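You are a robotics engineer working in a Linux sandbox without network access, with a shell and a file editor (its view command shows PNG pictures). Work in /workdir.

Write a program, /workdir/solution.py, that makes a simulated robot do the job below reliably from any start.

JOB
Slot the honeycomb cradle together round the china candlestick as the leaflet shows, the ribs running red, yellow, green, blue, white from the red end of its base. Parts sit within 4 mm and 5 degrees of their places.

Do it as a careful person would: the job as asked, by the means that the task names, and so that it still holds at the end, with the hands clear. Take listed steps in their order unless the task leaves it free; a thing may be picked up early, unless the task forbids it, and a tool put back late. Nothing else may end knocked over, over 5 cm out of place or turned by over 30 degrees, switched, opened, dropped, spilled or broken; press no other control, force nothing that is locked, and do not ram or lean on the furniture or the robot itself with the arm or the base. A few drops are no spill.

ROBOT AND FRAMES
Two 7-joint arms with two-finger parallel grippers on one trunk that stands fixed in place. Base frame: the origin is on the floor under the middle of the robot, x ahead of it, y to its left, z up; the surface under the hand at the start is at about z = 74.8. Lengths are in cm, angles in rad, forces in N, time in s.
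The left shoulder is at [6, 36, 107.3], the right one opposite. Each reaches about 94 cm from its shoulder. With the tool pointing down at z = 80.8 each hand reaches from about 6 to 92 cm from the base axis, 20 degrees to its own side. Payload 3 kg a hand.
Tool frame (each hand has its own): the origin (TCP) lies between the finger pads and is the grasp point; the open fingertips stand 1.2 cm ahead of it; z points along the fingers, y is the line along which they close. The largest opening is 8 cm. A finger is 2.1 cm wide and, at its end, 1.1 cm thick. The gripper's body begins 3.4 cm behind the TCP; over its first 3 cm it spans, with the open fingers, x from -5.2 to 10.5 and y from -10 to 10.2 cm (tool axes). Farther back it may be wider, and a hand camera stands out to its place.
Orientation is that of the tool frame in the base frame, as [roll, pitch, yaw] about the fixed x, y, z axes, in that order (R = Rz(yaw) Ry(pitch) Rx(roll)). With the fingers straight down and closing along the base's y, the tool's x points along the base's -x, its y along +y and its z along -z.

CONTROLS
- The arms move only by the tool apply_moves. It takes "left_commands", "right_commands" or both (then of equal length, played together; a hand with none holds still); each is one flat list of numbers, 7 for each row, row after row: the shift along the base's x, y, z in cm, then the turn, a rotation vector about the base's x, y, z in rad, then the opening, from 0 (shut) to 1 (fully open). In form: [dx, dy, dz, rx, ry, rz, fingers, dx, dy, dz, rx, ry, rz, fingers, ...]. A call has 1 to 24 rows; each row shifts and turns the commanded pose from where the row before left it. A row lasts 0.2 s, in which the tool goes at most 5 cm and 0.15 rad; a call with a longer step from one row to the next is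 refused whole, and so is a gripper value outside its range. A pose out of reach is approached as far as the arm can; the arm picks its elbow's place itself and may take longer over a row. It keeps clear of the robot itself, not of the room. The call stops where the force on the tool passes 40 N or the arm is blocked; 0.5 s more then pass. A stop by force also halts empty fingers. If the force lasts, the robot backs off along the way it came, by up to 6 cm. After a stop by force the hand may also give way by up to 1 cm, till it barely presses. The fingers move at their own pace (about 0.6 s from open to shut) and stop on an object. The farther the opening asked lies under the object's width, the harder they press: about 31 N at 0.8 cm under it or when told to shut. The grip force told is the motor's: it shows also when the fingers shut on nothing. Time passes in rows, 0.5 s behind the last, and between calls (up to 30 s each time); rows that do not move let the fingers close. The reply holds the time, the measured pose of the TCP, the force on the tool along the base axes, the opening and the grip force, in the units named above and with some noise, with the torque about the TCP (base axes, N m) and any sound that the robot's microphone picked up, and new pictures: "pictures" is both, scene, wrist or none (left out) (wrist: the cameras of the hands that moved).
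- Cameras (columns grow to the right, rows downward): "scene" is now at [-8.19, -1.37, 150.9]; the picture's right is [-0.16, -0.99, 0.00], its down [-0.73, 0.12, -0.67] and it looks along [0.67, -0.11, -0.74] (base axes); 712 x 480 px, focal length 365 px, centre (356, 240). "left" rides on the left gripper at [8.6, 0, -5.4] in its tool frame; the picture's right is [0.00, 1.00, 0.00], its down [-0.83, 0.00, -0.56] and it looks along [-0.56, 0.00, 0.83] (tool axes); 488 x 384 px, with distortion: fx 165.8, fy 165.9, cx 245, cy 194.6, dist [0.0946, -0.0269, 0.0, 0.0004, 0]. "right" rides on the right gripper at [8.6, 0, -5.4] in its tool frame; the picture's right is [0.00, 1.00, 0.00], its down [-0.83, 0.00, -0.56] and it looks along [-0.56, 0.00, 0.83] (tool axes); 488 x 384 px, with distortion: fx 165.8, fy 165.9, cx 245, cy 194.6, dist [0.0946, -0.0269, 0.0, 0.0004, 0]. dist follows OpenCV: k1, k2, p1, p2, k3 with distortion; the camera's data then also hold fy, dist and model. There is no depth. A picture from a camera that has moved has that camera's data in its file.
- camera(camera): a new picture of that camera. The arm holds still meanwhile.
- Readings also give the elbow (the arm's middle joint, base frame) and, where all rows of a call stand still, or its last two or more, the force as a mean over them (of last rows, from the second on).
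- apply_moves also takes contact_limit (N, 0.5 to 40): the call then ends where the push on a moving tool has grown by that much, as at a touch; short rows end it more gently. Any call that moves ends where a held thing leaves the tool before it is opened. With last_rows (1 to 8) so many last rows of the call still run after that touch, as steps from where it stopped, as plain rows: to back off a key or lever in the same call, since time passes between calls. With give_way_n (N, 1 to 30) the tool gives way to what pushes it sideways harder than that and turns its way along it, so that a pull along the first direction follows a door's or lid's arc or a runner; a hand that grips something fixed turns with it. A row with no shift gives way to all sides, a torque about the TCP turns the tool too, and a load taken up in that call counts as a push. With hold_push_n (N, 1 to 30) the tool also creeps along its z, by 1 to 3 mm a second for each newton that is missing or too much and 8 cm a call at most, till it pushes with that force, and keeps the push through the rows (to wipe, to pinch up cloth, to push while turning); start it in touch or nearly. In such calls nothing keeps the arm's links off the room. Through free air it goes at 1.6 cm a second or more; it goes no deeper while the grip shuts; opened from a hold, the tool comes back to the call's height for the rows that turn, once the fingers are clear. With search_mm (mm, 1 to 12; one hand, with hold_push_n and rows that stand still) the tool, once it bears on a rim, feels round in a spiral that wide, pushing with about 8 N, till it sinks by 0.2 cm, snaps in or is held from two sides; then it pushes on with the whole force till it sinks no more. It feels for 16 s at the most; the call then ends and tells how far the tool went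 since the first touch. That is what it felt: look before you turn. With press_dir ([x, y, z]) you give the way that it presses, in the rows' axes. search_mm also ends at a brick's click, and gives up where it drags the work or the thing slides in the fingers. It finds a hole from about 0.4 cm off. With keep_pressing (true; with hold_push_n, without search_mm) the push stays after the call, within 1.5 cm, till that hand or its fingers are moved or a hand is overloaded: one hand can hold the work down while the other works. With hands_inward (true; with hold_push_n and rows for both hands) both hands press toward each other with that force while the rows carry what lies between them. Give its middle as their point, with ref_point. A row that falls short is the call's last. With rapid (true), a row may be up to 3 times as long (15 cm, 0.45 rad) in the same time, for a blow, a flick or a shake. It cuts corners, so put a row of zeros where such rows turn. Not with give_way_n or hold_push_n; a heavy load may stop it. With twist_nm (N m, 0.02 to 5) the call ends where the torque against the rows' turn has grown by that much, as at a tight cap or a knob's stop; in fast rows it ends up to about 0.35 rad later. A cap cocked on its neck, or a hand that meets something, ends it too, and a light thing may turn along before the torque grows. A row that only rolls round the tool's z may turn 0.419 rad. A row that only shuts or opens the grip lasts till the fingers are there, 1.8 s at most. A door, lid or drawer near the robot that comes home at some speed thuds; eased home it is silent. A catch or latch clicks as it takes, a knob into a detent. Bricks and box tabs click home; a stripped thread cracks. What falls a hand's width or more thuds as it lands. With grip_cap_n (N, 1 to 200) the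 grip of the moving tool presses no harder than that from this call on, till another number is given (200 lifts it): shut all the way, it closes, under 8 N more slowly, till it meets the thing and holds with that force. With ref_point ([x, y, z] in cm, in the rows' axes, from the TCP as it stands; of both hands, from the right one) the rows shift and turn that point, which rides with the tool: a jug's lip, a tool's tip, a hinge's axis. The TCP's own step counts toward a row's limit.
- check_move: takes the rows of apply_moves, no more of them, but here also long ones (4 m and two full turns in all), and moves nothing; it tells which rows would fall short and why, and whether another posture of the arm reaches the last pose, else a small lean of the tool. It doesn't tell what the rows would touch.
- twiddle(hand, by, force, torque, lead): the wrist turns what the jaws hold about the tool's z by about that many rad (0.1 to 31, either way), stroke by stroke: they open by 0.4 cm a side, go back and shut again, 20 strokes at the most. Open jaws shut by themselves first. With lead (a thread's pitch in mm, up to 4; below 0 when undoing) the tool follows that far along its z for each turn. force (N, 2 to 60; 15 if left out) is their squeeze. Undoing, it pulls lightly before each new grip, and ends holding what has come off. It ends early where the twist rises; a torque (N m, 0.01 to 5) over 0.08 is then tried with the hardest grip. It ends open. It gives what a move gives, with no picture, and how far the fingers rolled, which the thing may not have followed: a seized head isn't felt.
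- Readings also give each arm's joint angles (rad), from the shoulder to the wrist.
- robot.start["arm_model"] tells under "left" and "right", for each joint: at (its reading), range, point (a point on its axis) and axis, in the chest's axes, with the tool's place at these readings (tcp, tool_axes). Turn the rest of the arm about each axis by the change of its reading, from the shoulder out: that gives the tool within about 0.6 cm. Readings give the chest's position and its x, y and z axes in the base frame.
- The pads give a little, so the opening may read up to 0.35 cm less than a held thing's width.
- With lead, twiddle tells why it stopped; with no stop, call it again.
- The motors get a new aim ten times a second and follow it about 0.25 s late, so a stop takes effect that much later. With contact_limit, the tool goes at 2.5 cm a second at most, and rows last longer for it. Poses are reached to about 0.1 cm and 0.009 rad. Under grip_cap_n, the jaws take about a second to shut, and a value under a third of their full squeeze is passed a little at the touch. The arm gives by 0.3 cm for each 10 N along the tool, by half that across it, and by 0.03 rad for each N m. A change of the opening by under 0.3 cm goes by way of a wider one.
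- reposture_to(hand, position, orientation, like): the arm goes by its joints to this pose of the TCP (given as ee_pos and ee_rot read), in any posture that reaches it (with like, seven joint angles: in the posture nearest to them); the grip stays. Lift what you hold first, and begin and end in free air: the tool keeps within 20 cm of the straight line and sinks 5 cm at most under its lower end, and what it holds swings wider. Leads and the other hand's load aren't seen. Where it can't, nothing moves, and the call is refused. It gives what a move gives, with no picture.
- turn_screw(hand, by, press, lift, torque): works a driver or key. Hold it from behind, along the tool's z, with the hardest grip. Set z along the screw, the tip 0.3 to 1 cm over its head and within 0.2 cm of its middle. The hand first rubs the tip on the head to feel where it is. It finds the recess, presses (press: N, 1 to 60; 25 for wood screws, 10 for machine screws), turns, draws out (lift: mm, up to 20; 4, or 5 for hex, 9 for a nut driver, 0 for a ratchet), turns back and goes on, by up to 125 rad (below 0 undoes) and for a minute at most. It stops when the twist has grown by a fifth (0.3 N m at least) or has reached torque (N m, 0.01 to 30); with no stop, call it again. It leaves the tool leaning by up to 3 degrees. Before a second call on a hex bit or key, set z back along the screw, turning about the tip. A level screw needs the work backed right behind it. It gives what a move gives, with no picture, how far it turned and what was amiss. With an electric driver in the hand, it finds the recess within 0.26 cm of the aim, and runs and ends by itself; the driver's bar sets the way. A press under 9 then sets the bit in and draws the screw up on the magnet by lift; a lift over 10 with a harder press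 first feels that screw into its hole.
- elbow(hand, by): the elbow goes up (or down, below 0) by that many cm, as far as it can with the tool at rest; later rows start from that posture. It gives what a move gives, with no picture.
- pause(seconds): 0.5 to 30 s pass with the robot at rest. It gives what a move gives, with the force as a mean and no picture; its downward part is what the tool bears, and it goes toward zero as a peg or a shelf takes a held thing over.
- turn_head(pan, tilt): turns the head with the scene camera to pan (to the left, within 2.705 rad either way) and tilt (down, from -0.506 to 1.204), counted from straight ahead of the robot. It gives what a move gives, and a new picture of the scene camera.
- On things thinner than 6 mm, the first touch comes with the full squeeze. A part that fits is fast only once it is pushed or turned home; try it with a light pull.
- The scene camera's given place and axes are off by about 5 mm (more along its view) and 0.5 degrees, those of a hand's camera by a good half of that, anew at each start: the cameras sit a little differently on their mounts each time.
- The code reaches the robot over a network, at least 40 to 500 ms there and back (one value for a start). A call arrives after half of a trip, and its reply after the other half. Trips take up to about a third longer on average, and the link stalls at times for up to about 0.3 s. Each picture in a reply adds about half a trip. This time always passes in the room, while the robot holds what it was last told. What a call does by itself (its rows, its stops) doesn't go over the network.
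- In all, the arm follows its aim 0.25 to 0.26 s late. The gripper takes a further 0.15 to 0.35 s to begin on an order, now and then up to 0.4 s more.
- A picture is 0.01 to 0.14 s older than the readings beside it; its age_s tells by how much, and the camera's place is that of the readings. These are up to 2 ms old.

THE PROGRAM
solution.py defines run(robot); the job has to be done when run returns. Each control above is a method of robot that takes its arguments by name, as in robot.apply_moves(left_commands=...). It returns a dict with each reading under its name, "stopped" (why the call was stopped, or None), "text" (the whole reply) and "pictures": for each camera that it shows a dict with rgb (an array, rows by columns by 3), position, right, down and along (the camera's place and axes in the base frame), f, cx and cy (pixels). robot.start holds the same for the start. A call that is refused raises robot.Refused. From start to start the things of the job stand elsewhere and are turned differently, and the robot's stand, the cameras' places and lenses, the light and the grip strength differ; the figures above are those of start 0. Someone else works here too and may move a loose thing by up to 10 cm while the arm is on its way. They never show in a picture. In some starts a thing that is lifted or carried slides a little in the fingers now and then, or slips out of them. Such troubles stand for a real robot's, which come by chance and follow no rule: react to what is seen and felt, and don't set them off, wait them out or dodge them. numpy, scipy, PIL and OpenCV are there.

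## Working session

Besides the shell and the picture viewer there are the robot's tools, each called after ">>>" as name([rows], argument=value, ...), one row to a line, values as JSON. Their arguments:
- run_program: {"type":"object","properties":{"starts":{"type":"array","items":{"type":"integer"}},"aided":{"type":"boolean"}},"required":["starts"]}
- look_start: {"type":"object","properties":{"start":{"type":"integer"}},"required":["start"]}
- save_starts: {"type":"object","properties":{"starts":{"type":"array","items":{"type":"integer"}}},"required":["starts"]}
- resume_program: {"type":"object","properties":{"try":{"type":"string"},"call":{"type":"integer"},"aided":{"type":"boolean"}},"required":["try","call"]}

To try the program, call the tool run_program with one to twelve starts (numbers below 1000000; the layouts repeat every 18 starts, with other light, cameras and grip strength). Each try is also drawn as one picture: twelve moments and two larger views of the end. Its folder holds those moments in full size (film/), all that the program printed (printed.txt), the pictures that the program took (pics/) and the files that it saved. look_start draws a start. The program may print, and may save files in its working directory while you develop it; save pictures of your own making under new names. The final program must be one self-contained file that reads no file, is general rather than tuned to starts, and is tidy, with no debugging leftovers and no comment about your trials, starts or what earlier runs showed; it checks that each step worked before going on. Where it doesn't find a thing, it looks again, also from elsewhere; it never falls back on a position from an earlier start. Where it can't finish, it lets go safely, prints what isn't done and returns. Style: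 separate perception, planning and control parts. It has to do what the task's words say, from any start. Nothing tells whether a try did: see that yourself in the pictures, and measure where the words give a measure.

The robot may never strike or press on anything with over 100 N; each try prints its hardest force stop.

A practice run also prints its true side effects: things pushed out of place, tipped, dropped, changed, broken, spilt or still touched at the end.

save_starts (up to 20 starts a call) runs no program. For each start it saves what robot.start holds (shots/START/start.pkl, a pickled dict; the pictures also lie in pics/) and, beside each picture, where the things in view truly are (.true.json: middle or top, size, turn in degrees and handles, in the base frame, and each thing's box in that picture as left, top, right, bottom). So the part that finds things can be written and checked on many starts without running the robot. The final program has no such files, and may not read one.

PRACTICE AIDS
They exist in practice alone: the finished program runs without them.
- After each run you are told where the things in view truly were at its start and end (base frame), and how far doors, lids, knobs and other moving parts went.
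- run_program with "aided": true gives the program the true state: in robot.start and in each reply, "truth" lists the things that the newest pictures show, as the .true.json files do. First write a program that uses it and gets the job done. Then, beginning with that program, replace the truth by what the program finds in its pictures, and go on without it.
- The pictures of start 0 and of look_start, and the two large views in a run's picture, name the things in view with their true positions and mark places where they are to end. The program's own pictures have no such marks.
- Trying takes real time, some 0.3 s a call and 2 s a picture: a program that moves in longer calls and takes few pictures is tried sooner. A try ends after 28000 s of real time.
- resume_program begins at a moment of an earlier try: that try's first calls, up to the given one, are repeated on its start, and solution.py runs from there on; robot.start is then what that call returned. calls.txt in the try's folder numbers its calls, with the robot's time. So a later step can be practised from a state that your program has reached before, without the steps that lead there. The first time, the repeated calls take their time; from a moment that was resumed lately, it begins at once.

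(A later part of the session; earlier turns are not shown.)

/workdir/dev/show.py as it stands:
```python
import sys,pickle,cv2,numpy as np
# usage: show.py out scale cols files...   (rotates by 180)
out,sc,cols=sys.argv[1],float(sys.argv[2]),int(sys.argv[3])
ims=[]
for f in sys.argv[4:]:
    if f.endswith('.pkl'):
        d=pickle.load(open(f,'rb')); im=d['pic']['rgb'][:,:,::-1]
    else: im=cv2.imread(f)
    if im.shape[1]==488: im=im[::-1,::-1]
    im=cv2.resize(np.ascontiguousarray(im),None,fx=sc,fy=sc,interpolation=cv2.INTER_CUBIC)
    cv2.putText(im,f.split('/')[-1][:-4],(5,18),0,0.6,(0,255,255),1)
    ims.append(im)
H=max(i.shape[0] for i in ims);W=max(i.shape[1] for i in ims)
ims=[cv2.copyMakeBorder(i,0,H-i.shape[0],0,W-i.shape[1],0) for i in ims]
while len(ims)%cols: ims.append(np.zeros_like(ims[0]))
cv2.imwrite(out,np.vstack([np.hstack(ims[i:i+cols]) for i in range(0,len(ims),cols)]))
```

>>> run_program(starts=[5,2,1,17], aided=true)

```text
start 5: the program ran to its end; ended at 287 s after 131 calls; force stops 0; side effects: none; picture: runs/006_start5/film.png
truly, at the start (base frame, cm): slotted side wall middle [75.6, 16.5, 79.4], turned -90.0 degrees; slotted top rail middle [69.4, 16.5, 76.6], turned -90.0 degrees; slotted side wall middle [78.7, 16.5, 79.4], turned -90.0 degrees; slotted top rail middle [72.5, 16.5, 76.6], turned -90.0 degrees; red-taped lower rib middle [56.5, 15.7, 77.3], turned 0.0 degrees; yellow-taped lower rib middle [56.5, 25.6, 77.3], turned 0.0 degrees; green-taped lower rib middle [56.5, 12.4, 77.3], turned 0.0 degrees; blue-taped lower rib middle [56.5, 22.3, 77.3], turned 0.0 degrees; white-taped lower rib middle [56.5, 19.0, 77.3], turned 0.0 degrees; red-taped upper rib middle [56.5, -34.7, 77.4],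 turned 0.0 degrees; yellow-taped upper rib middle [56.5, -44.6, 77.4], turned 0.0 degrees; green-taped upper rib middle [56.5, -38.0, 77.4], turned 0.0 degrees; blue-taped upper rib middle [56.5, -31.4, 77.4], turned 0.0 degrees; white-taped upper rib middle [56.5, -41.3, 77.4], turned 0.0 degrees; china candlestick middle [71.5, -36.7, 78.3], turned -9.0 degrees; cradle base middle [58.3, -9.5, 76.3], turned -90.0 degrees
truly, at the end (base frame, cm): slotted side wall middle [63.4, -9.6, 80.9], turned -90.0 degrees; slotted top rail middle [69.4, 16.5, 76.6], turned -90.0 degrees; slotted side wall middle [53.4, -9.6, 80.9], turned -90.0 degrees; slotted top rail middle [72.5, 16.5, 76.6], turned -90.0 degrees; red-taped lower rib middle [58.4, -0.6, 78.8], turned 0.0 degrees; yellow-taped lower rib middle [56.5, 25.6, 77.3], turned 0.0 degrees; green-taped lower rib middle [56.7, 12.4, 77.3], turned 0.0 degrees; blue-taped lower rib middle [56.5, 22.3, 77.3], turned 0.0 degrees; white-taped lower rib middle [58.4, -18.7, 78.8], turned 0.0 degrees; red-taped upper rib middle [56.5, -34.7, 77.4], turned 0.0 degrees; yellow-taped upper rib middle [56.5, -44.6, 77.4], turned 0.0 degrees; green-taped upper rib middle [56.5, -38.0, 77.4], turned 0.0 degrees; blue-taped upper rib middle [56.5, -31.4, 77.4], turned 0.0 degrees; white-taped upper rib middle [56.5, -41.3, 77.4], turned 0.0 degrees; china candlestick middle [71.5, -36.7, 78.3], turned -9.0 degrees; cradle base middle [58.4, -9.6, 76.3], turned -90.0 degrees
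1.08 behind 3.04 [0.6, 0.1, 0.9] [0.01, -0.01, -0.03] True
PROBE Y d 5.97 e -11.1 behind 3.07 [0.3, -0.6, 0.5] [-0.01, -0.03, 0.03] True
PROBE Y d 8.02 e -10.99 behind 3.42 [-1.0, -0.3, 0.0] [0.02, -0.05, 0.02] True
PROBE Y d 9.53 e -11.06 behind 3.44 [1.0, 0.1, 0.5] [-0.02, -0.05, 0.0] True
 157.3 l  [48.3 -9.5 92. ] err [0.03 0.03 0.  ] [-0.004  0.002  0.004] F [0.6, -0.5, 1.5] [-0.02, 0.03, 0.02] w 0.0 31.0 q [ 0.5  0.4  0.4  1.9 -0.2  0.8  1. ]  []
PROBE -X d 1.13 e -11.08 behind 0.4 [0.2, -0.4, 0.8] [0.02, 0.02, 0.01] True
PROBE -X d 1.24 e -11.0 behind 2.48 [0.1, -0.4, -0.2] [-0.04, 0.02, 0.02] True
PROBE -X d 1.58 e -11.1 behind 2.56 [0.7, -0.8, 0.7] [-0.04, 0.0, -0.02] True
PROBE -X d 2.02 e -11.08 behind 2.71 [1.0, 0.3, -0.3] [0.01, -0.02, -0.02] True
PROBE -X d 2.54 e -10.94 behind 2.9 [0.6, -0.7, -0.5] [-0.01, -0.01, -0.02] True
PROBE -X d 2.99 e -11.17 behind 3.18 [-1.3, 0.9, 0.3] [-0.01, 0.0, 0.01] True
PROBE -X d 3.51 e -10.98 behind 3.98 [0.1, -0.7, 0.0] [0.0, -0.02, 0.04] True
PROBE -X d 3.95 e -11.09 behind 4.47 [-0.1, -0.3, -0.1] [0.01, -0.05, -0.05] True
PROBE -X d 4.49 e -11.02 behind 4.52 [0.1, 0.5, 0.1] [-0.03, -0.02, 0.01] True
PROBE -X d 5.0 e -11.13 behind 4.49 [-1.6, -0.4, 0.3] [0.03, 0.0, 0.01] True
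PROBE -X d 5.51 e -10.94 behind 7.09 [-0.3, 0.0, 0.0] [-0.02, 0.03, 0.0] False
PROBE -X d 5.97 e -10.99 behind 6.82 [-0.3, 0.0, -0.2] [0.01, 0.0, 0.0] False
PROBE -Xe d 2.5 e 2.99 behind 2.93 [-0.5, 0.3, 0.6] [-0.06, 0.01, -0.01] True
PROBE -Xe d 3.18 e 3.09 behind 3.36 [0.5, -0.1, 0.1] [0.01, -0.02, 0.01] True
PROBE -Xe d 3.97 e 2.93 behind 4.6 [0.1, -0.4, -1.0] [0.02, 0.0, -0.02] True
PROBE -Xe d 4.81 e 3.07 behind 6.79 [-0.7, -0.5, 0.0] [-0.01, -0.05, 0.01] True
PROBE -Xe d 2.52 e 5.99 behind 2.94 [-0.5, 0.3, 0.7] [-0.02, 0.0, 0.02] True
PROBE -Xe d 3.24 e 5.95 behind 3.37 [0.0, 0.6, -0.2] [0.0, 0.0, -0.01] True
PROBE -Xe d 3.97 e 6.04 behind 4.76 [-0.1, -0.6, 0.3] [-0.05, 0.0, -0.05] True
PROBE -Xe d 4.84 e 6.02 behind 6.95 [-0.8, -0.6, 0.4] [-0.05, -0.08, -0.06] False
PROBE -Xe d 2.49 e 8.52 behind 3.4 [0.4, 0.9, 0.5] [-0.07, 0.0, 0.02] True
PROBE -Xe d 3.18 e 8.46 behind 4.52 [0.2, 0.7, 0.5] [0.01, 0.02, 0.0] True
PROBE -Xe d 4.03 e 8.54 behind 4.49 [0.4, 0.0, 0.7] [0.02, 0.0, -0.01] True
PROBE -Xe d 4.79 e 8.44 behind 7.0 [0.5, 0.2, 0.6] [-0.03, 0.0, -0.02] False
 286.6 l  [48.  12.3 90.6] err [-0.09  0.03 -0.16] [-0.001 -0.002  0.001] F [0.1, 0.8, -0.9] [-0.01, 0.03, 0.01] w 0.0 30.6 q [ 0.3  0.1  0.2  2.5 -0.   0.6  0.5]  []

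start 2: the program ran to its end; ended at 300 s after 124 calls; force stops 0; side effects: none; picture: runs/006_start2/film.png
truly, at the start (base frame, cm): slotted side wall middle [80.6, 16.5, 79.4], turned -90.0 degrees; slotted top rail middle [74.4, 16.5, 76.6], turned -90.0 degrees; slotted side wall middle [83.7, 16.5, 79.4], turned -90.0 degrees; slotted top rail middle [77.5, 16.5, 76.6], turned -90.0 degrees; red-taped lower rib middle [61.5, 15.7, 77.3], turned 0.0 degrees; yellow-taped lower rib middle [61.5, 25.6, 77.3], turned 0.0 degrees; green-taped lower rib middle [61.5, 12.4, 77.3], turned 0.0 degrees; blue-taped lower rib middle [61.5, 22.3, 77.3], turned 0.0 degrees; white-taped lower rib middle [61.5, 19.0, 77.3], turned 0.0 degrees; red-taped upper rib middle [61.5, -34.7, 77.4], turned 0.0 degrees; yellow-taped upper rib middle [61.5, -44.6, 77.4], turned 0.0 degrees; green-taped upper rib middle [61.5, -38.0, 77.4], turned 0.0 degrees; blue-taped upper rib middle [61.5, -31.4, 77.4], turned 0.0 degrees; white-taped upper rib middle [61.5, -41.3, 77.4], turned 0.0 degrees; china candlestick middle [76.5, -36.7, 78.3], turned -9.0 degrees; cradle base middle [63.3, -9.5, 76.3], turned -90.0 degrees
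truly, at the end (base frame, cm): slotted side wall middle [68.4, -9.5, 80.9], turned -90.0 degrees; slotted top rail middle [74.4, 16.5, 76.6], turned -90.0 degrees; slotted side wall middle [58.4, -9.6, 80.9], turned -90.0 degrees; slotted top rail middle [77.5, 16.5, 76.6], turned -90.0 degrees; red-taped lower rib middle [63.4, -0.6, 78.8], turned 0.0 degrees; yellow-taped lower rib middle [61.5, 25.6, 77.3], turned 0.0 degrees; green-taped lower rib middle [61.6, 12.4, 77.3], turned 0.0 degrees; blue-taped lower rib middle [61.5, 22.3, 77.3], turned 0.0 degrees; white-taped lower rib middle [63.4, -18.6, 78.8], turned 0.0 degrees; red-taped upper rib middle [61.5, -34.7, 77.4], turned 0.0 degrees; yellow-taped upper rib middle [61.5, -44.6, 77.4], turned 0.0 degrees; green-taped upper rib middle [61.5, -38.0, 77.4], turned 0.0 degrees; blue-taped upper rib middle [61.5, -31.4, 77.4], turned 0.0 degrees; white-taped upper rib middle [61.5, -41.3, 77.4], turned 0.0 degrees; china candlestick middle [76.5, -36.7, 78.3], turned -9.0 degrees; cradle base middle [63.4, -9.5, 76.3], turned -90.0 degrees
 -0.1, 0.2] [0.01, 0.01, 0.01] True
PROBE +X d 3.91 e -11.05 behind 4.75 [0.2, 0.4, 0.3] [-0.02, 0.01, -0.04] True
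PROBE +X d 4.99 e -10.95 behind 6.72 [-0.4, 0.3, -0.1] [0.0, -0.02, -0.01] False
PROBE +X d 5.99 e -10.97 behind 6.86 [-0.4, 1.1, 0.6] [-0.05, 0.01, -0.02] False
PROBE +X d 6.98 e -10.93 behind 5.98 [0.5, -1.0, 1.1] [0.03, -0.06, -0.06] True
PROBE +X d 8.05 e -11.08 behind 5.22 [0.1, -0.1, 0.1] [-0.01, 0.0, -0.01] True
PROBE +X d 9.05 e -11.08 behind 4.91 [0.4, 0.2, 0.7] [-0.01, -0.05, 0.01] True
PROBE +X d 9.95 e -11.02 behind 6.32 [-0.4, -0.8, 0.2] [-0.01, -0.03, 0.01] True
PROBE +X d 10.63 e -11.05 behind 6.97 [-0.4, -0.6, 0.5] [-0.03, 0.02, 0.01] False
PROBE +X d 11.3 e -11.06 behind 6.83 [-0.2, 0.3, -0.8] [0.02, -0.02, -0.02] False
PROBE +Xe d 2.4 e 2.53 behind 3.41 [-0.7, 0.7, 1.2] [-0.02, 0.0, 0.05] True
PROBE +Xe d 3.32 e 2.47 behind 4.68 [-0.6, -0.2, 0.5] [-0.02, 0.02, 0.04] True
PROBE +Xe d 4.32 e 2.45 behind 6.14 [-0.1, 0.0, 0.2] [0.02, -0.04, 0.0] True
PROBE +Xe d 5.94 e 2.51 behind 6.81 [-0.8, -1.5, -0.7] [0.03, -0.04, 0.0] False
PROBE +Xe d 8.41 e 2.53 behind 6.82 [-0.2, 0.4, -0.2] [0.0, -0.02, -0.04] False
PROBE +Xe d 2.45 e 4.07 behind 3.43 [-0.1, 0.9, 1.0] [-0.05, -0.07, 0.0] True
PROBE +Xe d 3.23 e 3.95 behind 4.66 [-0.4, 0.1, 0.0] [-0.03, -0.04, 0.0] True
PROBE +Xe d 4.27 e 4.02 behind 6.01 [-0.4, 0.2, -0.7] [0.02, -0.02, -0.03] True
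PROBE +Xe d 5.97 e 4.04 behind 6.87 [0.2, 0.8, 0.4] [0.0, 0.02, 0.03] False
PROBE +Xe d 8.48 e 4.06 behind 6.91 [-0.7, -0.2, 0.2] [0.0, -0.04, -0.01] False
PROBE +Xe d 2.46 e 6.04 behind 3.42 [-0.8, 0.3, 0.3] [-0.02, -0.03, 0.03] True
PROBE +Xe d 3.32 e 5.94 behind 4.73 [-0.6, 0.1, 0.5] [0.01, -0.02, -0.01] True
PROBE +Xe d 4.25 e 6.02 behind 6.11 [-0.9, 0.4, 0.5] [0.05, -0.02, 0.0] True
PROBE +Xe d 5.93 e 6.02 behind 6.98 [0.2, 0.2, -0.5] [-0.02, -0.03, 0.0] False
PROBE +Xe d 8.41 e 5.96 behind 6.85 [0.4, -0.3, -0.5] [0.01, -0.01, 0.01] False
PROBE +Xe d 2.49 e 8.46 behind 3.44 [-0.5, -0.5, 0.6] [-0.07, -0.07, 0.0] True
PROBE +Xe d 3.27 e 8.54 behind 4.51 [0.5, -0.4, 0.0] [-0.02, -0.01, -0.01] True
PROBE +Xe d 4.19 e 8.45 behind 4.51 [0.5, -0.6, -0.2] [-0.01, -0.01, -0.02] True
PROBE +Xe d 5.95 e 8.52 behind 7.06 [-0.4, 0.2, -0.6] [0.0, -0.03, 0.0] False
PROBE +Xe d 8.52 e 8.56 behind 6.85 [-0.2, 1.0, 0.3] [0.04, 0.0, 0.02] False
 300.4 l  [49.3 12.3 90.6] err [ 0.    0.07 -0.09] [ 0.    -0.001  0.   ] F [0.7, 1.0, -0.7] [-0.04, 0.03, 0.01] w 0.0 18.2 q [-0.5  0.2  1.   2.4 -0.3  0.6 -2.4]  []

start 1: the program ran to its end; ended at 193 s after 86 calls; force stops 4, the hardest at 44 N; side effects: none; picture: runs/006_start1/film.png
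truly, at the start (base frame, cm): slotted side wall middle [85.5, 11.5, 79.4], turned -90.0 degrees; slotted top rail middle [79.3, 11.5, 76.6], turned -90.0 degrees; slotted side wall middle [88.6, 11.5, 79.4], turned -90.0 degrees; slotted top rail middle [82.4, 11.5, 76.6], turned -90.0 degrees; red-taped lower rib middle [66.5, 10.7, 77.3], turned 0.0 degrees; yellow-taped lower rib middle [66.5, 20.6, 77.3], turned 0.0 degrees; green-taped lower rib middle [66.5, 7.4, 77.3], turned 0.0 degrees; blue-taped lower rib middle [66.5, 17.3, 77.3], turned 0.0 degrees; white-taped lower rib middle [66.5, 14.0, 77.3], turned 0.0 degrees; red-taped upper rib middle [66.5, -39.7, 77.4], turned 0.0 degrees; yellow-taped upper rib middle [66.5, -49.6, 77.4], turned 0.0 degrees; green-taped upper rib middle [66.5, -43.0, 77.4], turned 0.0 degrees; blue-taped upper rib middle [66.5, -36.4, 77.4], turned 0.0 degrees; white-taped upper rib middle [66.5, -46.3, 77.4], turned 0.0 degrees; china candlestick middle [81.5, -41.7, 78.3], turned -9.0 degrees; cradle base middle [68.3, -14.5, 76.3], turned -90.0 degrees
truly, at the end (base frame, cm): slotted side wall middle [85.5, 11.5, 79.4], turned -90.0 degrees; slotted top rail middle [79.3, 11.5, 76.6], turned -90.0 degrees; slotted side wall middle [88.6, 11.5, 79.4], turned -90.0 degrees; slotted top rail middle [82.4, 11.5, 76.6], turned -90.0 degrees; red-taped lower rib middle [68.4, -5.6, 78.8], turned 0.0 degrees; yellow-taped lower rib middle [68.3, -10.1, 78.8], turned 0.0 degrees; green-taped lower rib middle [68.5, -14.5, 78.8], turned 0.0 degrees; blue-taped lower rib middle [68.3, -19.0, 78.8], turned 0.0 degrees; white-taped lower rib middle [68.2, -23.5, 78.8], turned 0.0 degrees; red-taped upper rib middle [66.5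, -39.7, 77.4], turned 0.0 degrees; yellow-taped upper rib middle [66.5, -49.6, 77.4], turned 0.0 degrees; green-taped upper rib middle [66.5, -43.0, 77.4], turned 0.0 degrees; blue-taped upper rib middle [66.5, -36.4, 77.4], turned 0.0 degrees; white-taped upper rib middle [66.5, -46.3, 77.4], turned 0.0 degrees; china candlestick middle [81.5, -41.7, 78.3], turned -9.0 degrees; cradle base middle [68.4, -14.5, 76.3], turned -90.0 degrees
3, 0.0] w 0.91 36.3 q [ 0.6  0.8  0.4  1.4 -0.8  0.8  1.3]  []
   expect [ 68.3  -18.99  88.87] truth ([68.3, -19.0, 89.0], 0.0, 0)
 161.9 l insert [ 61.05 -19.    81.2 ] err [ 0.01  0.03 -0.05] [-0.001 -0.002  0.   ] F [0.16, -0.34, -0.13] [-0.02, -0.02, 0.0] w 0.91 35.8 q [ 0.6  1.   0.3  1.3 -0.8  0.7  1.3]  []
 163.4 l grip [ 61.05 -19.    81.2 ] err [ 0.01  0.03 -0.05] [0. 0. 0.] F [-0.2, 0.04, -0.04] [0.02, -0.03, 0.01] w 1.78 0.0 q [ 0.6  1.   0.3  1.3 -0.8  0.7  1.3]  []
 165.3 l clear [ 61.05 -19.    89.2 ] err [ 0.04 -0.03 -0.03] [0. 0. 0.] F [-0.5, -0.7, 0.4] [0.02, 0.0, 0.02] w 1.78 0.2 q [ 0.6  0.8  0.4  1.4 -0.8  0.8  1.3]  []
   target [ 68.3 -19.   78.8] truth ([68.3, -19.0, 78.8], 0.0, 0)
===== white-taped lower
reach 43.74225609869469 68.02859271953525
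 169.3 l pre [59.25 14.   83.2 ] err [-0.08  0.01 -0.13] [-0.001 -0.003  0.   ] F [0.2, 0.0, 0.1] [0.01, 0.0, 0.0] w 1.78 0.0 q [ 0.2  0.5  0.2  2.2 -1.1  0.2  1.3]  []
 171.4 l down [59.25 14.   79.7 ] err [0.08 0.04 0.03] [-0.001 -0.002 -0.002] F [0.15, 0.11, -0.15] [0.01, 0.01, 0.0] w 1.78 0.1 q [ 0.2  0.5  0.1  2.2 -1.2  0.1  1.5]  []
 173.1 l grip [59.25 14.   79.7 ] err [0.08 0.05 0.03] [0. 0. 0.] F [-0.06, 0.06, 0.12] [0.02, 0.01, -0.03] w 0.91 36.0 q [ 0.2  0.5  0.1  2.2 -1.2  0.1  1.5]  []
   truth ([66.5, 14.0, 77.3], 0.0, 0)
 175.7 l lift [59.25 14.   81.7 ] err [0.14 0.09 0.02] [-0.001 -0.002  0.   ] F [0.12, 0.19, 0.08] [-0.02, -0.04, 0.02] w 0.91 35.7 q [ 0.2  0.5  0.1  2.2 -1.2  0.2  1.4]  []
 179.6 l hover [ 61.05 -23.5   91.2 ] err [ 0.1   0.05 -0.14] [-0.001 -0.002  0.   ] F [-0.2, -0.3, -0.5] [0.05, -0.03, 0.02] w 0.91 35.8 q [ 0.6  1.   0.4  1.1 -0.7  0.9  1.2]  []
   expect [ 68.4  -23.45  88.67] truth ([68.4, -23.4, 88.7], 0.0, 0)
 185.6 l insert [ 61.05 -23.5   81.2 ] err [0.01 0.   0.06] [-0.001 -0.002  0.   ] F [0.23, 0.11, 0.46] [0.01, 0.04, 0.02] w 0.91 35.8 q [ 0.7  1.1  0.3  1.1 -0.8  0.8  1.3]  []
 187.0 l grip [ 61.05 -23.5   81.2 ] err [0.01 0.   0.06] [0. 0. 0.] F [-0.14, 0.0, 0.03] [0.0, 0.03, -0.02] w 1.83 0.0 q [ 0.7  1.1  0.3  1.1 -0.8  0.8  1.3]  []
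 188.9 l clear [ 61.05 -23.5   89.2 ] err [0.12 0.11 0.05] [-0.001  0.    -0.   ] F [0.2, 1.9, 1.1] [0.01, -0.02, 0.0] w 1.83 0.0 q [ 0.6  1.   0.4  1.1 -0.8  0.9  1.2]  []
   target [ 68.3 -23.5  78.8] truth ([68.2, -23.5, 78.8], 0.0, 0)
 192.7 l  [ 60.3  15.5 101. ] err [ 0.07  0.02 -0.08] [ 0.    -0.    -0.001] F [-0.3, 1.1, -0.1] [-0.02, 0.01, -0.02] w 1.83 0.0 q [-0.2  0.2  0.6  2.  -0.1  1.   0.5]  []

start 17: the program ran to its end; ended at 321 s after 180 calls; force stops 4, the hardest at 53 N; side effects: none; picture: runs/006_start17/film.png
truly, at the start (base frame, cm): slotted side wall middle [75.5, 26.5, 79.4], turned -90.0 degrees; slotted top rail middle [69.3, 26.5, 76.6], turned -90.0 degrees; slotted side wall middle [78.6, 26.5, 79.4], turned -90.0 degrees; slotted top rail middle [72.4, 26.5, 76.6], turned -90.0 degrees; red-taped lower rib middle [56.5, 25.7, 77.3], turned 0.0 degrees; yellow-taped lower rib middle [56.5, 35.6, 77.3], turned 0.0 degrees; green-taped lower rib middle [56.5, 22.4, 77.3], turned 0.0 degrees; blue-taped lower rib middle [56.5, 32.3, 77.3], turned 0.0 degrees; white-taped lower rib middle [56.5, 29.0, 77.3], turned 0.0 degrees; red-taped upper rib middle [56.5, -24.7, 77.4], turned 0.0 degrees; yellow-taped upper rib middle [56.5, -34.6, 77.4], turned 0.0 degrees; green-taped upper rib middle [56.5, -28.0, 77.4], turned 0.0 degrees; blue-taped upper rib middle [56.5, -21.4, 77.4], turned 0.0 degrees; white-taped upper rib middle [56.5, -31.3, 77.4], turned 0.0 degrees; china candlestick middle [71.5, -26.7, 78.3], turned -9.0 degrees; cradle base middle [58.3, 0.5, 76.3], turned -90.0 degrees
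truly, at the end (base frame, cm): slotted side wall middle [75.5, 26.5, 79.4], turned -90.0 degrees; slotted top rail middle [69.3, 26.5, 76.6], turned -90.0 degrees; slotted side wall middle [78.6, 26.5, 79.4], turned -90.0 degrees; slotted top rail middle [72.4, 26.5, 76.6], turned -90.0 degrees; red-taped lower rib middle [56.5, 25.7, 77.3], turned 0.0 degrees; yellow-taped lower rib middle [56.5, 35.6, 77.3], turned 0.0 degrees; green-taped lower rib middle [56.5, 22.4, 77.3], turned 0.0 degrees; blue-taped lower rib middle [56.5, 32.3, 77.3], turned 0.0 degrees; white-taped lower rib middle [56.5, 29.0, 77.3], turned 0.0 degrees; red-taped upper rib middle [56.5, -24.7, 77.4], turned 0.0 degrees; yellow-taped upper rib middle [56.5, -34.6, 77.4], turned 0.0 degrees; green-taped upper rib middle [56.5, -28.0, 77.4], turned 0.0 degrees; blue-taped upper rib middle [56.5, -21.4, 77.4], turned 0.0 degrees; white-taped upper rib middle [56.5, -31.3, 77.4], turned 0.0 degrees; china candlestick middle [71.5, -27.4, 78.3], turned -177.0 degrees; cradle base middle [58.3, 0.5, 76.3], turned -90.0 degrees
02  0.004  0.004] F [0.5, 0.5, -0.2] [0.0, -0.01, 0.0] w 6.02 0.1 q [ 0.4  0.2  0.1  2.  -0.   0.9  0.5]  []
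 306.7 r slow [58.3 -9.5 99.1] err [ 0.01 -0.03  0.06] [-0.002  0.004  0.004] F [-0.6, -0.2, 0.0] [0.02, -0.05, 0.03] w 6.02 0.1 q [ 0.4  0.2  0.1  2.  -0.   0.9  0.5]  []
 307.7 r slow [58.3 -9.5 98.8] err [ 0.   -0.05  0.04] [-0.002  0.004  0.004] F [-0.3, 0.7, -0.1] [0.03, 0.03, 0.02] w 6.02 0.0 q [ 0.4  0.2  0.1  2.  -0.   0.9  0.5]  []
 308.6 r slow [58.3 -9.5 98.5] err [ 0.   -0.02  0.04] [-0.002  0.004  0.004] F [-0.6, 0.2, 1.2] [0.04, 0.03, 0.01] w 6.02 0.0 q [ 0.4  0.2  0.1  2.  -0.   0.9  0.5]  []
 309.6 r slow [58.3 -9.5 98.2] err [ 0.02 -0.04  0.12] [-0.002  0.004  0.004] F [0.3, 0.3, 0.2] [0.0, 0.03, 0.03] w 6.02 0.0 q [ 0.4  0.2  0.1  2.  -0.   0.9  0.5]  []
 310.6 r slow [58.3 -9.5 97.9] err [ 0.   -0.02  0.08] [-0.002  0.004  0.004] F [-0.3, 0.0, -0.1] [-0.01, -0.04, -0.01] w 6.02 0.1 q [ 0.4  0.2  0.1  2.  -0.   0.9  0.5]  []
 311.5 r slow [58.3 -9.5 97.6] err [ 0.02 -0.01  0.07] [-0.002  0.004  0.004] F [1.2, 0.2, 0.7] [0.0, 0.01, 0.01] w 6.02 0.0 q [ 0.4  0.2  0.1  2.  -0.   0.9  0.5]  []
 312.5 r slow [58.3 -9.5 97.3] err [0.02 0.   0.07] [-0.002  0.004  0.004] F [0.4, -0.2, -0.7] [-0.01, -0.02, -0.05] w 6.02 0.1 q [ 0.4  0.2  0.1  2.  -0.   0.9  0.5]  []
 313.4 r slow [58.3 -9.5 97. ] err [0.04 0.   0.05] [-0.002  0.004  0.004] F [0.4, 0.1, -0.1] [-0.03, -0.01, -0.02] w 6.02 0.0 q [ 0.4  0.2  0.1  2.  -0.   0.9  0.5]  []
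 314.4 r slow [58.3 -9.5 96.7] err [0.04 0.02 0.09] [-0.002  0.004  0.004] F [1.0, 0.2, -0.5] [-0.02, 0.03, -0.01] w 6.02 0.1 q [ 0.4  0.2  0.1  2.  -0.   0.9  0.5]  []
 315.3 r slow [58.3 -9.5 96.4] err [0.03 0.03 0.11] [-0.002  0.004  0.004] F [-0.8, -0.7, -0.7] [0.0, -0.04, 0.01] w 6.02 0.0 q [ 0.4  0.2  0.1  2.  -0.   0.9  0.5]  []
 316.7 r still [58.3 -9.5 96.4] err [0.03 0.03 0.12] [-0.001  0.002  0.002] F [0.01, -0.2, 0.21] [-0.01, 0.01, 0.0] w 6.02 0.1 q [ 0.4  0.2  0.1  2.  -0.   0.9  0.5]  []
 318.1 r still [58.3 -9.5 96.4] err [0.03 0.03 0.12] [-0.001  0.002  0.002] F [-0.07, -0.01, 0.03] [-0.02, 0.03, -0.02] w 6.02 0.2 q [ 0.4  0.2  0.1  2.  -0.   0.9  0.5]  []
 319.4 r still [58.3 -9.5 96.4] err [0.03 0.03 0.12] [-0.001  0.002  0.002] F [-0.22, 0.04, -0.13] [0.04, -0.02, 0.0] w 6.02 0.1 q [ 0.4  0.2  0.1  2.  -0.   0.9  0.5]  []
 320.8 r still [58.3 -9.5 96.4] err [0.03 0.03 0.12] [-0.001  0.002  0.002] F [0.14, -0.09, -0.26] [-0.03, 0.0, -0.01] w 6.02 0.2 q [ 0.4  0.2  0.1  2.  -0.   0.9  0.5]  []
```

```bash
cd /workdir; grep "PROBE Y" runs/006_start5/printed.txt | cut -c1-40; grep "PROBE +X " runs/006_start2/printed.txt | head -9| cut -c1-40; echo; grep -e WIDTH -e LIFT runs/006_start17/printed.txt; echo; head -30 runs/006_start1/printed.txt | cut -c1-250; grep -e insert -e "grip \[" runs/006_start2/printed.txt | head -3 | cut -c1-200
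```

```text
PROBE Y d 1.1 e -11.1 behind 0.41 [-0.6,
PROBE Y d 1.23 e -11.06 behind 0.41 [0.3
PROBE Y d 1.64 e -10.98 behind 0.4 [0.5,
PROBE Y d 1.84 e -11.07 behind 0.38 [-0.
PROBE Y d 2.22 e -11.05 behind 3.41 [-0.
PROBE Y d 2.24 e -11.01 behind 3.41 [-0.
PROBE Y d 2.44 e -11.07 behind 3.41 [-0.
PROBE Y d 2.6 e -11.07 behind 3.37 [0.0,
PROBE Y d 2.68 e -11.08 behind 3.35 [0.5
PROBE Y d 2.87 e -11.06 behind 3.27 [-0.
PROBE Y d 3.28 e -10.99 behind 3.15 [-0.
PROBE Y d 4.01 e -11.08 behind 3.04 [0.6
PROBE Y d 5.97 e -11.1 behind 3.07 [0.3,
PROBE Y d 8.02 e -10.99 behind 3.42 [-1.
PROBE Y d 9.53 e -11.06 behind 3.44 [1.0
PROBE +X d 1.06 e -10.95 behind 0.4 [-0.
PROBE +X d 1.41 e -11.11 behind 2.53 [0.
PROBE +X d 1.56 e -11.02 behind 2.61 [-0
PROBE +X d 1.86 e -11.04 behind 2.7 [0.8
PROBE +X d 2.65 e -10.98 behind 3.1 [-0.
PROBE +X d 2.93 e -11.11 behind 3.28 [-0
PROBE +X d 3.63 e -11.19 behind 4.36 [-0
PROBE +X d 3.91 e -11.05 behind 4.75 [0.
PROBE +X d 4.99 e -10.95 behind 6.72 [-0

WIDTH u -12.11 4.16 5.0 ([71.5, -26.7, 78.3], -180.0, 90)
WIDTH u -11.8 4.18 5.1 ([71.6, -26.7, 78.3], -179.0, 90)
WIDTH u -11.36 4.17 5.0 ([71.6, -26.7, 78.3], -179.0, 90)
WIDTH u -10.99 4.15 4.5 ([71.6, -26.7, 78.3], -179.0, 90)
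WIDTH u -10.59 4.13 8.0 ([71.6, -26.7, 78.3], -179.0, 90)
WIDTH u -10.23 4.12 5.4 ([71.6, -26.7, 78.2], -179.0, 90)
WIDTH u -9.85 4.04 8.1 ([71.6, -26.7, 78.2], -179.0, 90)
WIDTH u -9.51 4.14 7.7 ([71.6, -26.8, 78.2], -178.0, 90)
WIDTH u -9.11 4.34 5.6 ([71.6, -26.8, 78.2], -178.0, 90)
WIDTH u -8.68 4.57 8.1 ([71.6, -26.8, 78.2], -178.0, 90)
WIDTH u -8.3 4.76 4.9 ([71.6, -26.8, 78.2], -178.0, 90)
WIDTH u -6.46 5.84 3.8 ([71.5, -26.8, 78.2], -178.0, 90)
WIDTH u -6.44 7.0 8.1 ([71.5, -26.8, 78.2], -177.0, 90)
WIDTH u -6.44 5.42 6.3 ([71.4, -26.8, 78.2], -177.0, 90)
WIDTH u -6.3 6.54 5.7 ([71.4, -26.8, 78.2], -177.0, 90)
WIDTH u -6.2 6.11 5.7 ([71.3, -26.9, 78.3], -178.0, 90)
WIDTH u -6.13 6.05 3.9 ([71.3, -27.1, 78.3], -179.0, 90)
WIDTH u 2.6 3.42 8.4 ([71.5, -27.1, 78.3], -178.0, 90)
WIDTH u 4.63 2.64 7.6 ([71.5, -27.1, 78.2], -177.0, 90)
WIDTH u 7.56 3.73 7.1 ([71.5, -27.1, 78.2], -177.0, 90)
WIDTH u 8.6 3.69 7.7 ([71.5, -27.1, 78.2], -177.0, 90)
WIDTH u 9.6 2.94 4.4 ([71.4, -27.1, 78.2], -178.0, 90)
WIDTH u 10.59 3.13 5.2 ([71.4, -27.1, 78.2], -178.0, 90)
WIDTH u 11.62 3.12 7.2 ([71.4, -27.1, 78.2], -178.0, 90)
LIFT h 0.3 u -10.81 w 4.08 27.3 ([71.4, -27.1, 78.2], -179.0, 90) -> ([71.4, -27.0, 79.3], 149.0, 97) 4.08 [0.12, 0.12, -1.77] [0.06, 0.01, 0.04]
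LIFT h 0.3 u -10.47 w 4.07 27.5 ([71.4, -27.1, 78.2], -179.0, 90) -> ([71.4, -26.9, 79.3], 149.0, 97) 4.1 [-0.03, -0.17, -1.89] [0.1, 0.01, -0.07]
LIFT h 0.3 u -10.16 w 4.08 26.6 ([71.4, -27.0, 78.2], -179.0, 90) -> ([71.5, -26.9, 79.4], 147.0, 97) 4.08 [-0.17, -0.05, -1.38] [0.02, -0.01, -0.01]
LIFT h 0.3 u -9.92 w 4.01 27.2 ([71.5, -27.0, 78.2], -179.0, 90) -> ([71.5, -26.9, 80.1], 164.0, 93) 3.98 [0.18, -0.13, -2.33] [0.21, -0.03, 0.02]
LIFT h 0.3 u -9.65 w 4.06 27.0 ([71.5, -26.9, 78.2], -179.0, 90) -> ([71.6, -26.9, 79.5], 144.0, 98) 4.03 [-0.06, -0.21, -2.12] [0.07, 0.02, -0.01]
LIFT h 0.3 u -9.32 w 4.15 26.7 ([71.5, -27.0, 78.2], -178.0, 90) -> ([71.6, -27.0, 79.5], 144.0, 98) 4.13 [-0.25, -0.32, -1.79] [0.0, 0.01, -0.04]
LIFT h 0.8 u -10.84 w 4.09 27.2 ([71.6, -27.1, 78.2], -179.0, 90) -> ([71.5, -27.0, 79.3], 149.0, 97) 4.09 [-0.07, -0.16, -1.99] [0.08, -0.02, 0.0]
LIFT h 0.8 u -10.51 w 4.07 27.2 ([71.6, -27.1, 78.2], -179.0, 90) -> ([71.6, -27.1, 79.3], 148.0, 97) 4.07 [-0.11, -0.36, -1.5] [0.03, 0.02, 0.01]
LIFT h 0.8 u -10.27 w 4.1 27.4 ([71.6, -27.1, 78.2], -179.0, 90) -> ([71.5, -27.2, 79.3], 148.0, 97) 4.1 [-0.11, -0.06, -1.71] [0.07, -0.02, -0.02]
LIFT h 0.8 u -9.88 w 3.96 26.7 ([71.5, -27.2, 78.3], -178.0, 90) -> ([71.5, -27.2, 80.8], -179.0, 90) 3.96 [-0.03, 0.04, -2.32] [0.16, -0.01, -0.01]
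LIFT h 0.8 u -9.54 w 4.09 27.1 ([71.5, -27.3, 78.2], -177.0, 90) -> ([71.5, -27.1, 79.5], 144.0, 98) 4.08 [0.09, 0.07, -1.31] [-0.05, 0.01, -0.04]
LIFT h 0.8 u -9.29 w 4.16 26.9 ([71.5, -27.3, 78.2], -177.0, 89) -> ([71.6, -27.2, 79.5], 142.0, 99) 4.15 [0.1, 0.02, -1.52] [0.01, -0.01, 0.02]

   4.1 l park [ 60.3  15.5 101. ] err [ 0.16  0.21 -0.17] [-0.001  0.002 -0.001] F [0.1, -0.6, 0.0] [-0.01, 0.01, 0.01] w 7.97 0.1 q [-0.1  0.2  0.5  2.  -0.1  1.   0.4]  []
   7.2 r park [ 60.3 -46.5 101. ] err [ 0.07 -0.01 -0.02] [0.001 0.002 0.002] F [0.5, 0.1, 0.0] [0.04, 0.01, -0.02] w 7.98 0.1 q [-0.   0.1 -0.2  2.1  0.   0.9 -0.2]  []
===== wall
reach 70.33267607412603 69.04699608065268
  10.6 l pre [85.03 22.9  87.24] err [-7.86 -2.2   9.65] [-0.008  0.018  0.495] F [-2.2, -1.8, 2.6] [0.2, -0.07, 0.26] w 1.86 0.1 q [-0.2  0.7  0.6  1.4 -0.4  1.1 -0.6] STOP stopped in row 10 (left hand): the force on the tool passed its limit at 40 
  12.2 l down [85.03 22.9  83.74] err [-7.25 -2.41 12.16] [ 0.024 -0.029  0.501] F [-2.1, -0.9, -0.7] [-0.01, -0.17, 0.24] w 1.86 0.2 q [-0.2  0.7  0.5  1.4 -0.5  1.1 -0.6] STOP stopped in row 4 (left hand): the force on the tool passed its limit at 
  14.1 l grip [77.78 20.49 95.9 ] err [-0.05 -0.15 -0.01] [-0.004  0.003 -0.009] F [-2.67, -0.58, 0.99] [0.12, -0.15, 0.34] w 0.02 25.6 q [-0.2  0.7  0.5  1.4 -0.5  1.1 -0.6]  []
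   truth ([85.5, 11.5, 79.4], -90.0, 0)
  18.7 l lift [84.93 22.9  85.73] err [-3.42 -1.53  4.84] [ 0.076 -0.006  0.234] F [-1.5, -1.1, 2.0] [0.28, 0.01, 0.09] w 0.25 0.0 q [-0.1  0.9  0.5  1.1 -0.6  1.1 -0.9] STOP stopped in row 16 (left hand): the force on the tool passed its limit at 40
  20.0 l hover [73.3  -3.1  88.25] err [ 8.91 23.84  3.5 ] [ 0.043 -0.062  0.144] F [-0.9, 0.2, 0.5] [0.02, 0.01, 0.0] w 0.01 0.1 q [-0.1  1.   0.5  1.1 -0.5  1.2 -1. ] STOP stopped in row 3 (left hand): the arm was blocked; the commanded pose is now
   expect [84.11  9.67 86.98] truth ([85.5, 11.5, 79.4], -90.0, 0)
  34.5 l insert [73.3  -3.1  85.25] err [-0.24  0.11  0.04] [ 0.003  0.006 -0.002] F [0.04, -0.04, -0.17] [-0.01, -0.01, -0.05] w 0.01 0.2 q [ 0.2  1.1  0.5  1.  -0.5  1.2 -0.8]  []
  35.9 l grip [73.3  -3.1  85.25] err [-0.21  0.12  0.07] [ 0.003  0.006 -0.002] F [-0.08, -0.09, 0.02] [-0.01, 0.05, 0.0] w 1.79 0.0 q [ 0.2  1.1  0.5  1.  -0.5  1.2 -0.8]  []
  37.8 l clear [73.3  -3.1  93.25] err [-0.19 -0.01 -0.09] [ 0.003  0.006 -0.002] F [0.4, -0.3, -0.2] [0.01, 0.0, 0.0] w 1.79 0.0 q [ 0.2  1.   0.6  1.  -0.5  1.3 -0.9]  []
   target [ 73.3 -14.5  80.9] truth ([85.5, 11.5, 79.4], -90.0, 0)
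===== wall
reach 70.50841295589518 60.58434444976091
  40.9 l pre [87.2  22.9  87.14] err [-1.24 -2.9   7.82] [-0.014  0.025 -0.007] F [0.5, 0.5, 0.3] [0.0, -0.01, -0.03] w 4.56 0.1 q [-0.1  1.1  0.5  0.9 -0.5  1.2 -1.2] STOP stopped in row 9 (left hand): the arm was blocked (hand on something outside)
  42.9 l down [87.2  22.9  83.64] err [-0.96 -2.9   8.16] [-0.001 -0.007 -0.014] F [0.7, 0.7, 0.1] [-0.02, 0.03, 0.02] w 4.56 0.0 q [-0.1  1.1  0.5  0.9 -0.5  1.1 -1.2] STOP stopped in row 6 (left hand): the arm was blocked (hand on something outside
  44.9 l grip [86.24 20.   91.8 ] err [ 0.02 -0.06  0.07] [-0.001 -0.007 -0.005] F [-0.04, 0.03, -0.16] [0.01, -0.02, 0.03] w 0.02 28.2 q [-0.1  1.1  0.5  0.9 -0.5  1.1 -1.2]  []
   truth ([88.6, 11.5, 79.4], -90.0, 0)
  48.8 l lift [86.89 22.9  85.62] err [-0.29 -1.8   3.8 ] [ 0.154 -0.002  0.016] F [0.9, 1.2, 0.9] [-0.11, 0.06, 0.0] w 1.4 0.1 q [ 0.   1.1  0.4  0.8 -0.6  1.2 -1.1] STOP stopped in row 13 (left hand): the force on the tool passed its limit at 44 N 
  50.1 l hover [63.3  -3.1  88.25] err [22.69 24.22  3.23] [ 0.062 -0.166 -0.013] F [-0.3, -0.1, -0.5] [-0.02, 0.01, 0.02] w 0.01 0.1 q [-0.   1.   0.5  1.  -0.6  1.1 -1.2] STOP stopped in row 3 (left hand): the arm was blocked; the commanded pose is
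   expect [86.62 10.01 86.48] truth ([85.5, 11.5, 79.4], -90.0, 0)
  67.3 l insert [63.3  -3.1  85.25] err [ 0.32 -0.22  0.13] [0.003 0.    0.002] F [-0.14, 0.36, -0.42] [0.01, -0.03, -0.01] w 0.01 0.1 q [ 0.1  0.8  0.6  1.6 -0.5  0.9 -0.7]  []
  68.8 l grip [63.3  -3.1  85.25] err [ 0.32 -0.22  0.12] [0.003 0.    0.002] F [-0.25, -0.08, -0.09] [-0.01, 0.01, 0.0] w 1.78 0.1 q [ 0.1  0.8  0.6  1.6 -0.5  0.9 -0.7]  []
  70.7 l clear [63.3  -3.1  93.25] err [ 0.38 -0.3   0.14] [0.003 0.002 0.002] F [0.0, 0.3, 0.3] [0.0, -0.02, 0.01] w 1.78 0.0 q [ 0.1  0.7  0.6  1.5 -0.5  1.  -0.7]  []
   target [ 63.3 -14.5  80.9] truth ([85.5, 11.5, 79.4], -90.0, 0)
  73.5 l  [ 60.3  15.5 101. ] err [-0.23  0.01 -0.03] [0.002 0.    0.002] F [0.2, -0.8, 0.5] [0.01, 0.01, 0.03] w 1.78 0.0 q [-0.3  0.2  0.7  2.  -0.2  1.  -1.1]  []
===== red-taped lower
  10.5 l grip [80.6  18.75 83.75] err [0.05 0.01 0.08] [-0.002 -0.001 -0.001] F [-0.06, 0.14, 0.24] [0.01, 0.02, -0.02] w 0.92 25.8 q [ 0.1  1.   0.2  1.2 -0.2  1.  -1.3]  []
  18.2 l insert [68.3  -7.25 85.25] err [ 0.01 -0.03  0.09] [-0.002 -0.001 -0.002] F [0.0, 0.57, 2.22] [0.0, -0.04, -0.01] w 0.92 24.9 q [ 0.4  0.9  0.2  1.2 -0.2  1.  -0.9]  []
  19.4 l grip [68.3  -7.25 85.25] err [ 0.03 -0.02 -0.05] [-0.    -0.001 -0.   ] F [-0.03, -0.05, 0.76] [0.04, 0.0, -0.01] w 1.84 0.1 q [ 0.4  0.9  0.2  1.2 -0.2  1.  -0.9]  []
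```

```bash
cd /workdir; cat dev/ortho.py; python3 dev/show.py v/a.png 1.2 3 runs/005_start5/l0{08,09,10,11,12,13}_sv.pkl; python3 dev/show.py v/b.png 1.3 2 runs/006_start1/s001_start.pkl runs/006_start17/s001_start.pkl
```

```text
import sys; sys.path.insert(0,'dev')
from sfm import *
def cal(p,x):
    q=dict(p); q['T']=p['position']+p['R']@x[:3]; q['R']=p['R']@Rot.from_rotvec(x[3:6]).as_matrix(); return q
def get(name,run='003_start0'):
    f=glob.glob(f'runs/{run}/{name}*.pkl')[0]; h='left' if name[0]=='l' else 'right'
    return cal(load(f),np.load(f'dev/cal0_{h}.npy'))
def proj(p,X):
    X=np.asarray(X,float); c=(X.reshape(-1,3)-p['T'])@p['R']
    n=c[:,:2]/c[:,2:]; r2=(n**2).sum(1,keepdims=True); k1,k2,p1,p2,k3=p['dist']
    x,y=n[:,:1],n[:,1:]
    d=n*(1+k1*r2+k2*r2**2)+np.c_[2*p1*x*y+p2*(r2+2*x*x),p1*(r2+2*y*y)+2*p2*x*y]
    uv=d*[p['f'],p['fy']]+[p['cx'],p['cy']]
    uv[(c[:,2]<0.1)|(r2[:,0]>3.0)]=-1e4
    return uv.reshape(X.shape[:-1]+(2,))
def ortho(p,O,U,V,ur,vr,s=50,gain=1.0,grid=True):
    u=ur[0]+(np.arange(int((ur[1]-ur[0])*s))+0.5)/s; v=vr[1]-(np.arange(int((vr[1]-vr[0])*s))+0.5)/s
    X=np.array(O,float)+u[None,:,None]*np.array(U,float)+v[:,None,None]*np.array(V,float)
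    m=proj(p,X).astype(np.float32)
    im=cv2.remap(p['rgb'][:,:,::-1].copy(),m[...,0],m[...,1],cv2.INTER_CUBIC)
    im=(255*np.clip(im/255*gain,0,1)**0.8).astype(np.uint8)
    if grid:
        for a in range(int(np.ceil(ur[0])),int(ur[1])+1):
            x=int((a-ur[0])*s); cv2.putText(im,str(a),(x+2,12),0,0.4,(0,255,255),1)
            for b in np.arange(np.ceil(vr[0]),vr[1]+.01):
                y=int((vr[1]-b)*s); cv2.drawMarker(im,(x,y),(255,255,0),cv2.MARKER_CROSS,7,1)
        for b in range(int(np.ceil(vr[0])),int(vr[1])+1): cv2.putText(im,str(b),(2,int((vr[1]-b)*s)-2),0,0.4,(0,255,255),1)
    return im
def stack(ims,cols=1):
    H=max(i.shape[0] for i in ims);W=max(i.shape[1] for i in ims)
    ims=[cv2.copyMakeBorder(i,0,H-i.shape[0]+3,0,W-i.shape[1]+3,0) for i in ims]
    while len(ims)%cols: ims.append(np.zeros_like(ims[0]))
    return np.vstack([np.hstack(ims[i:i+cols]) for i in range(0,len(ims),cols)])
```

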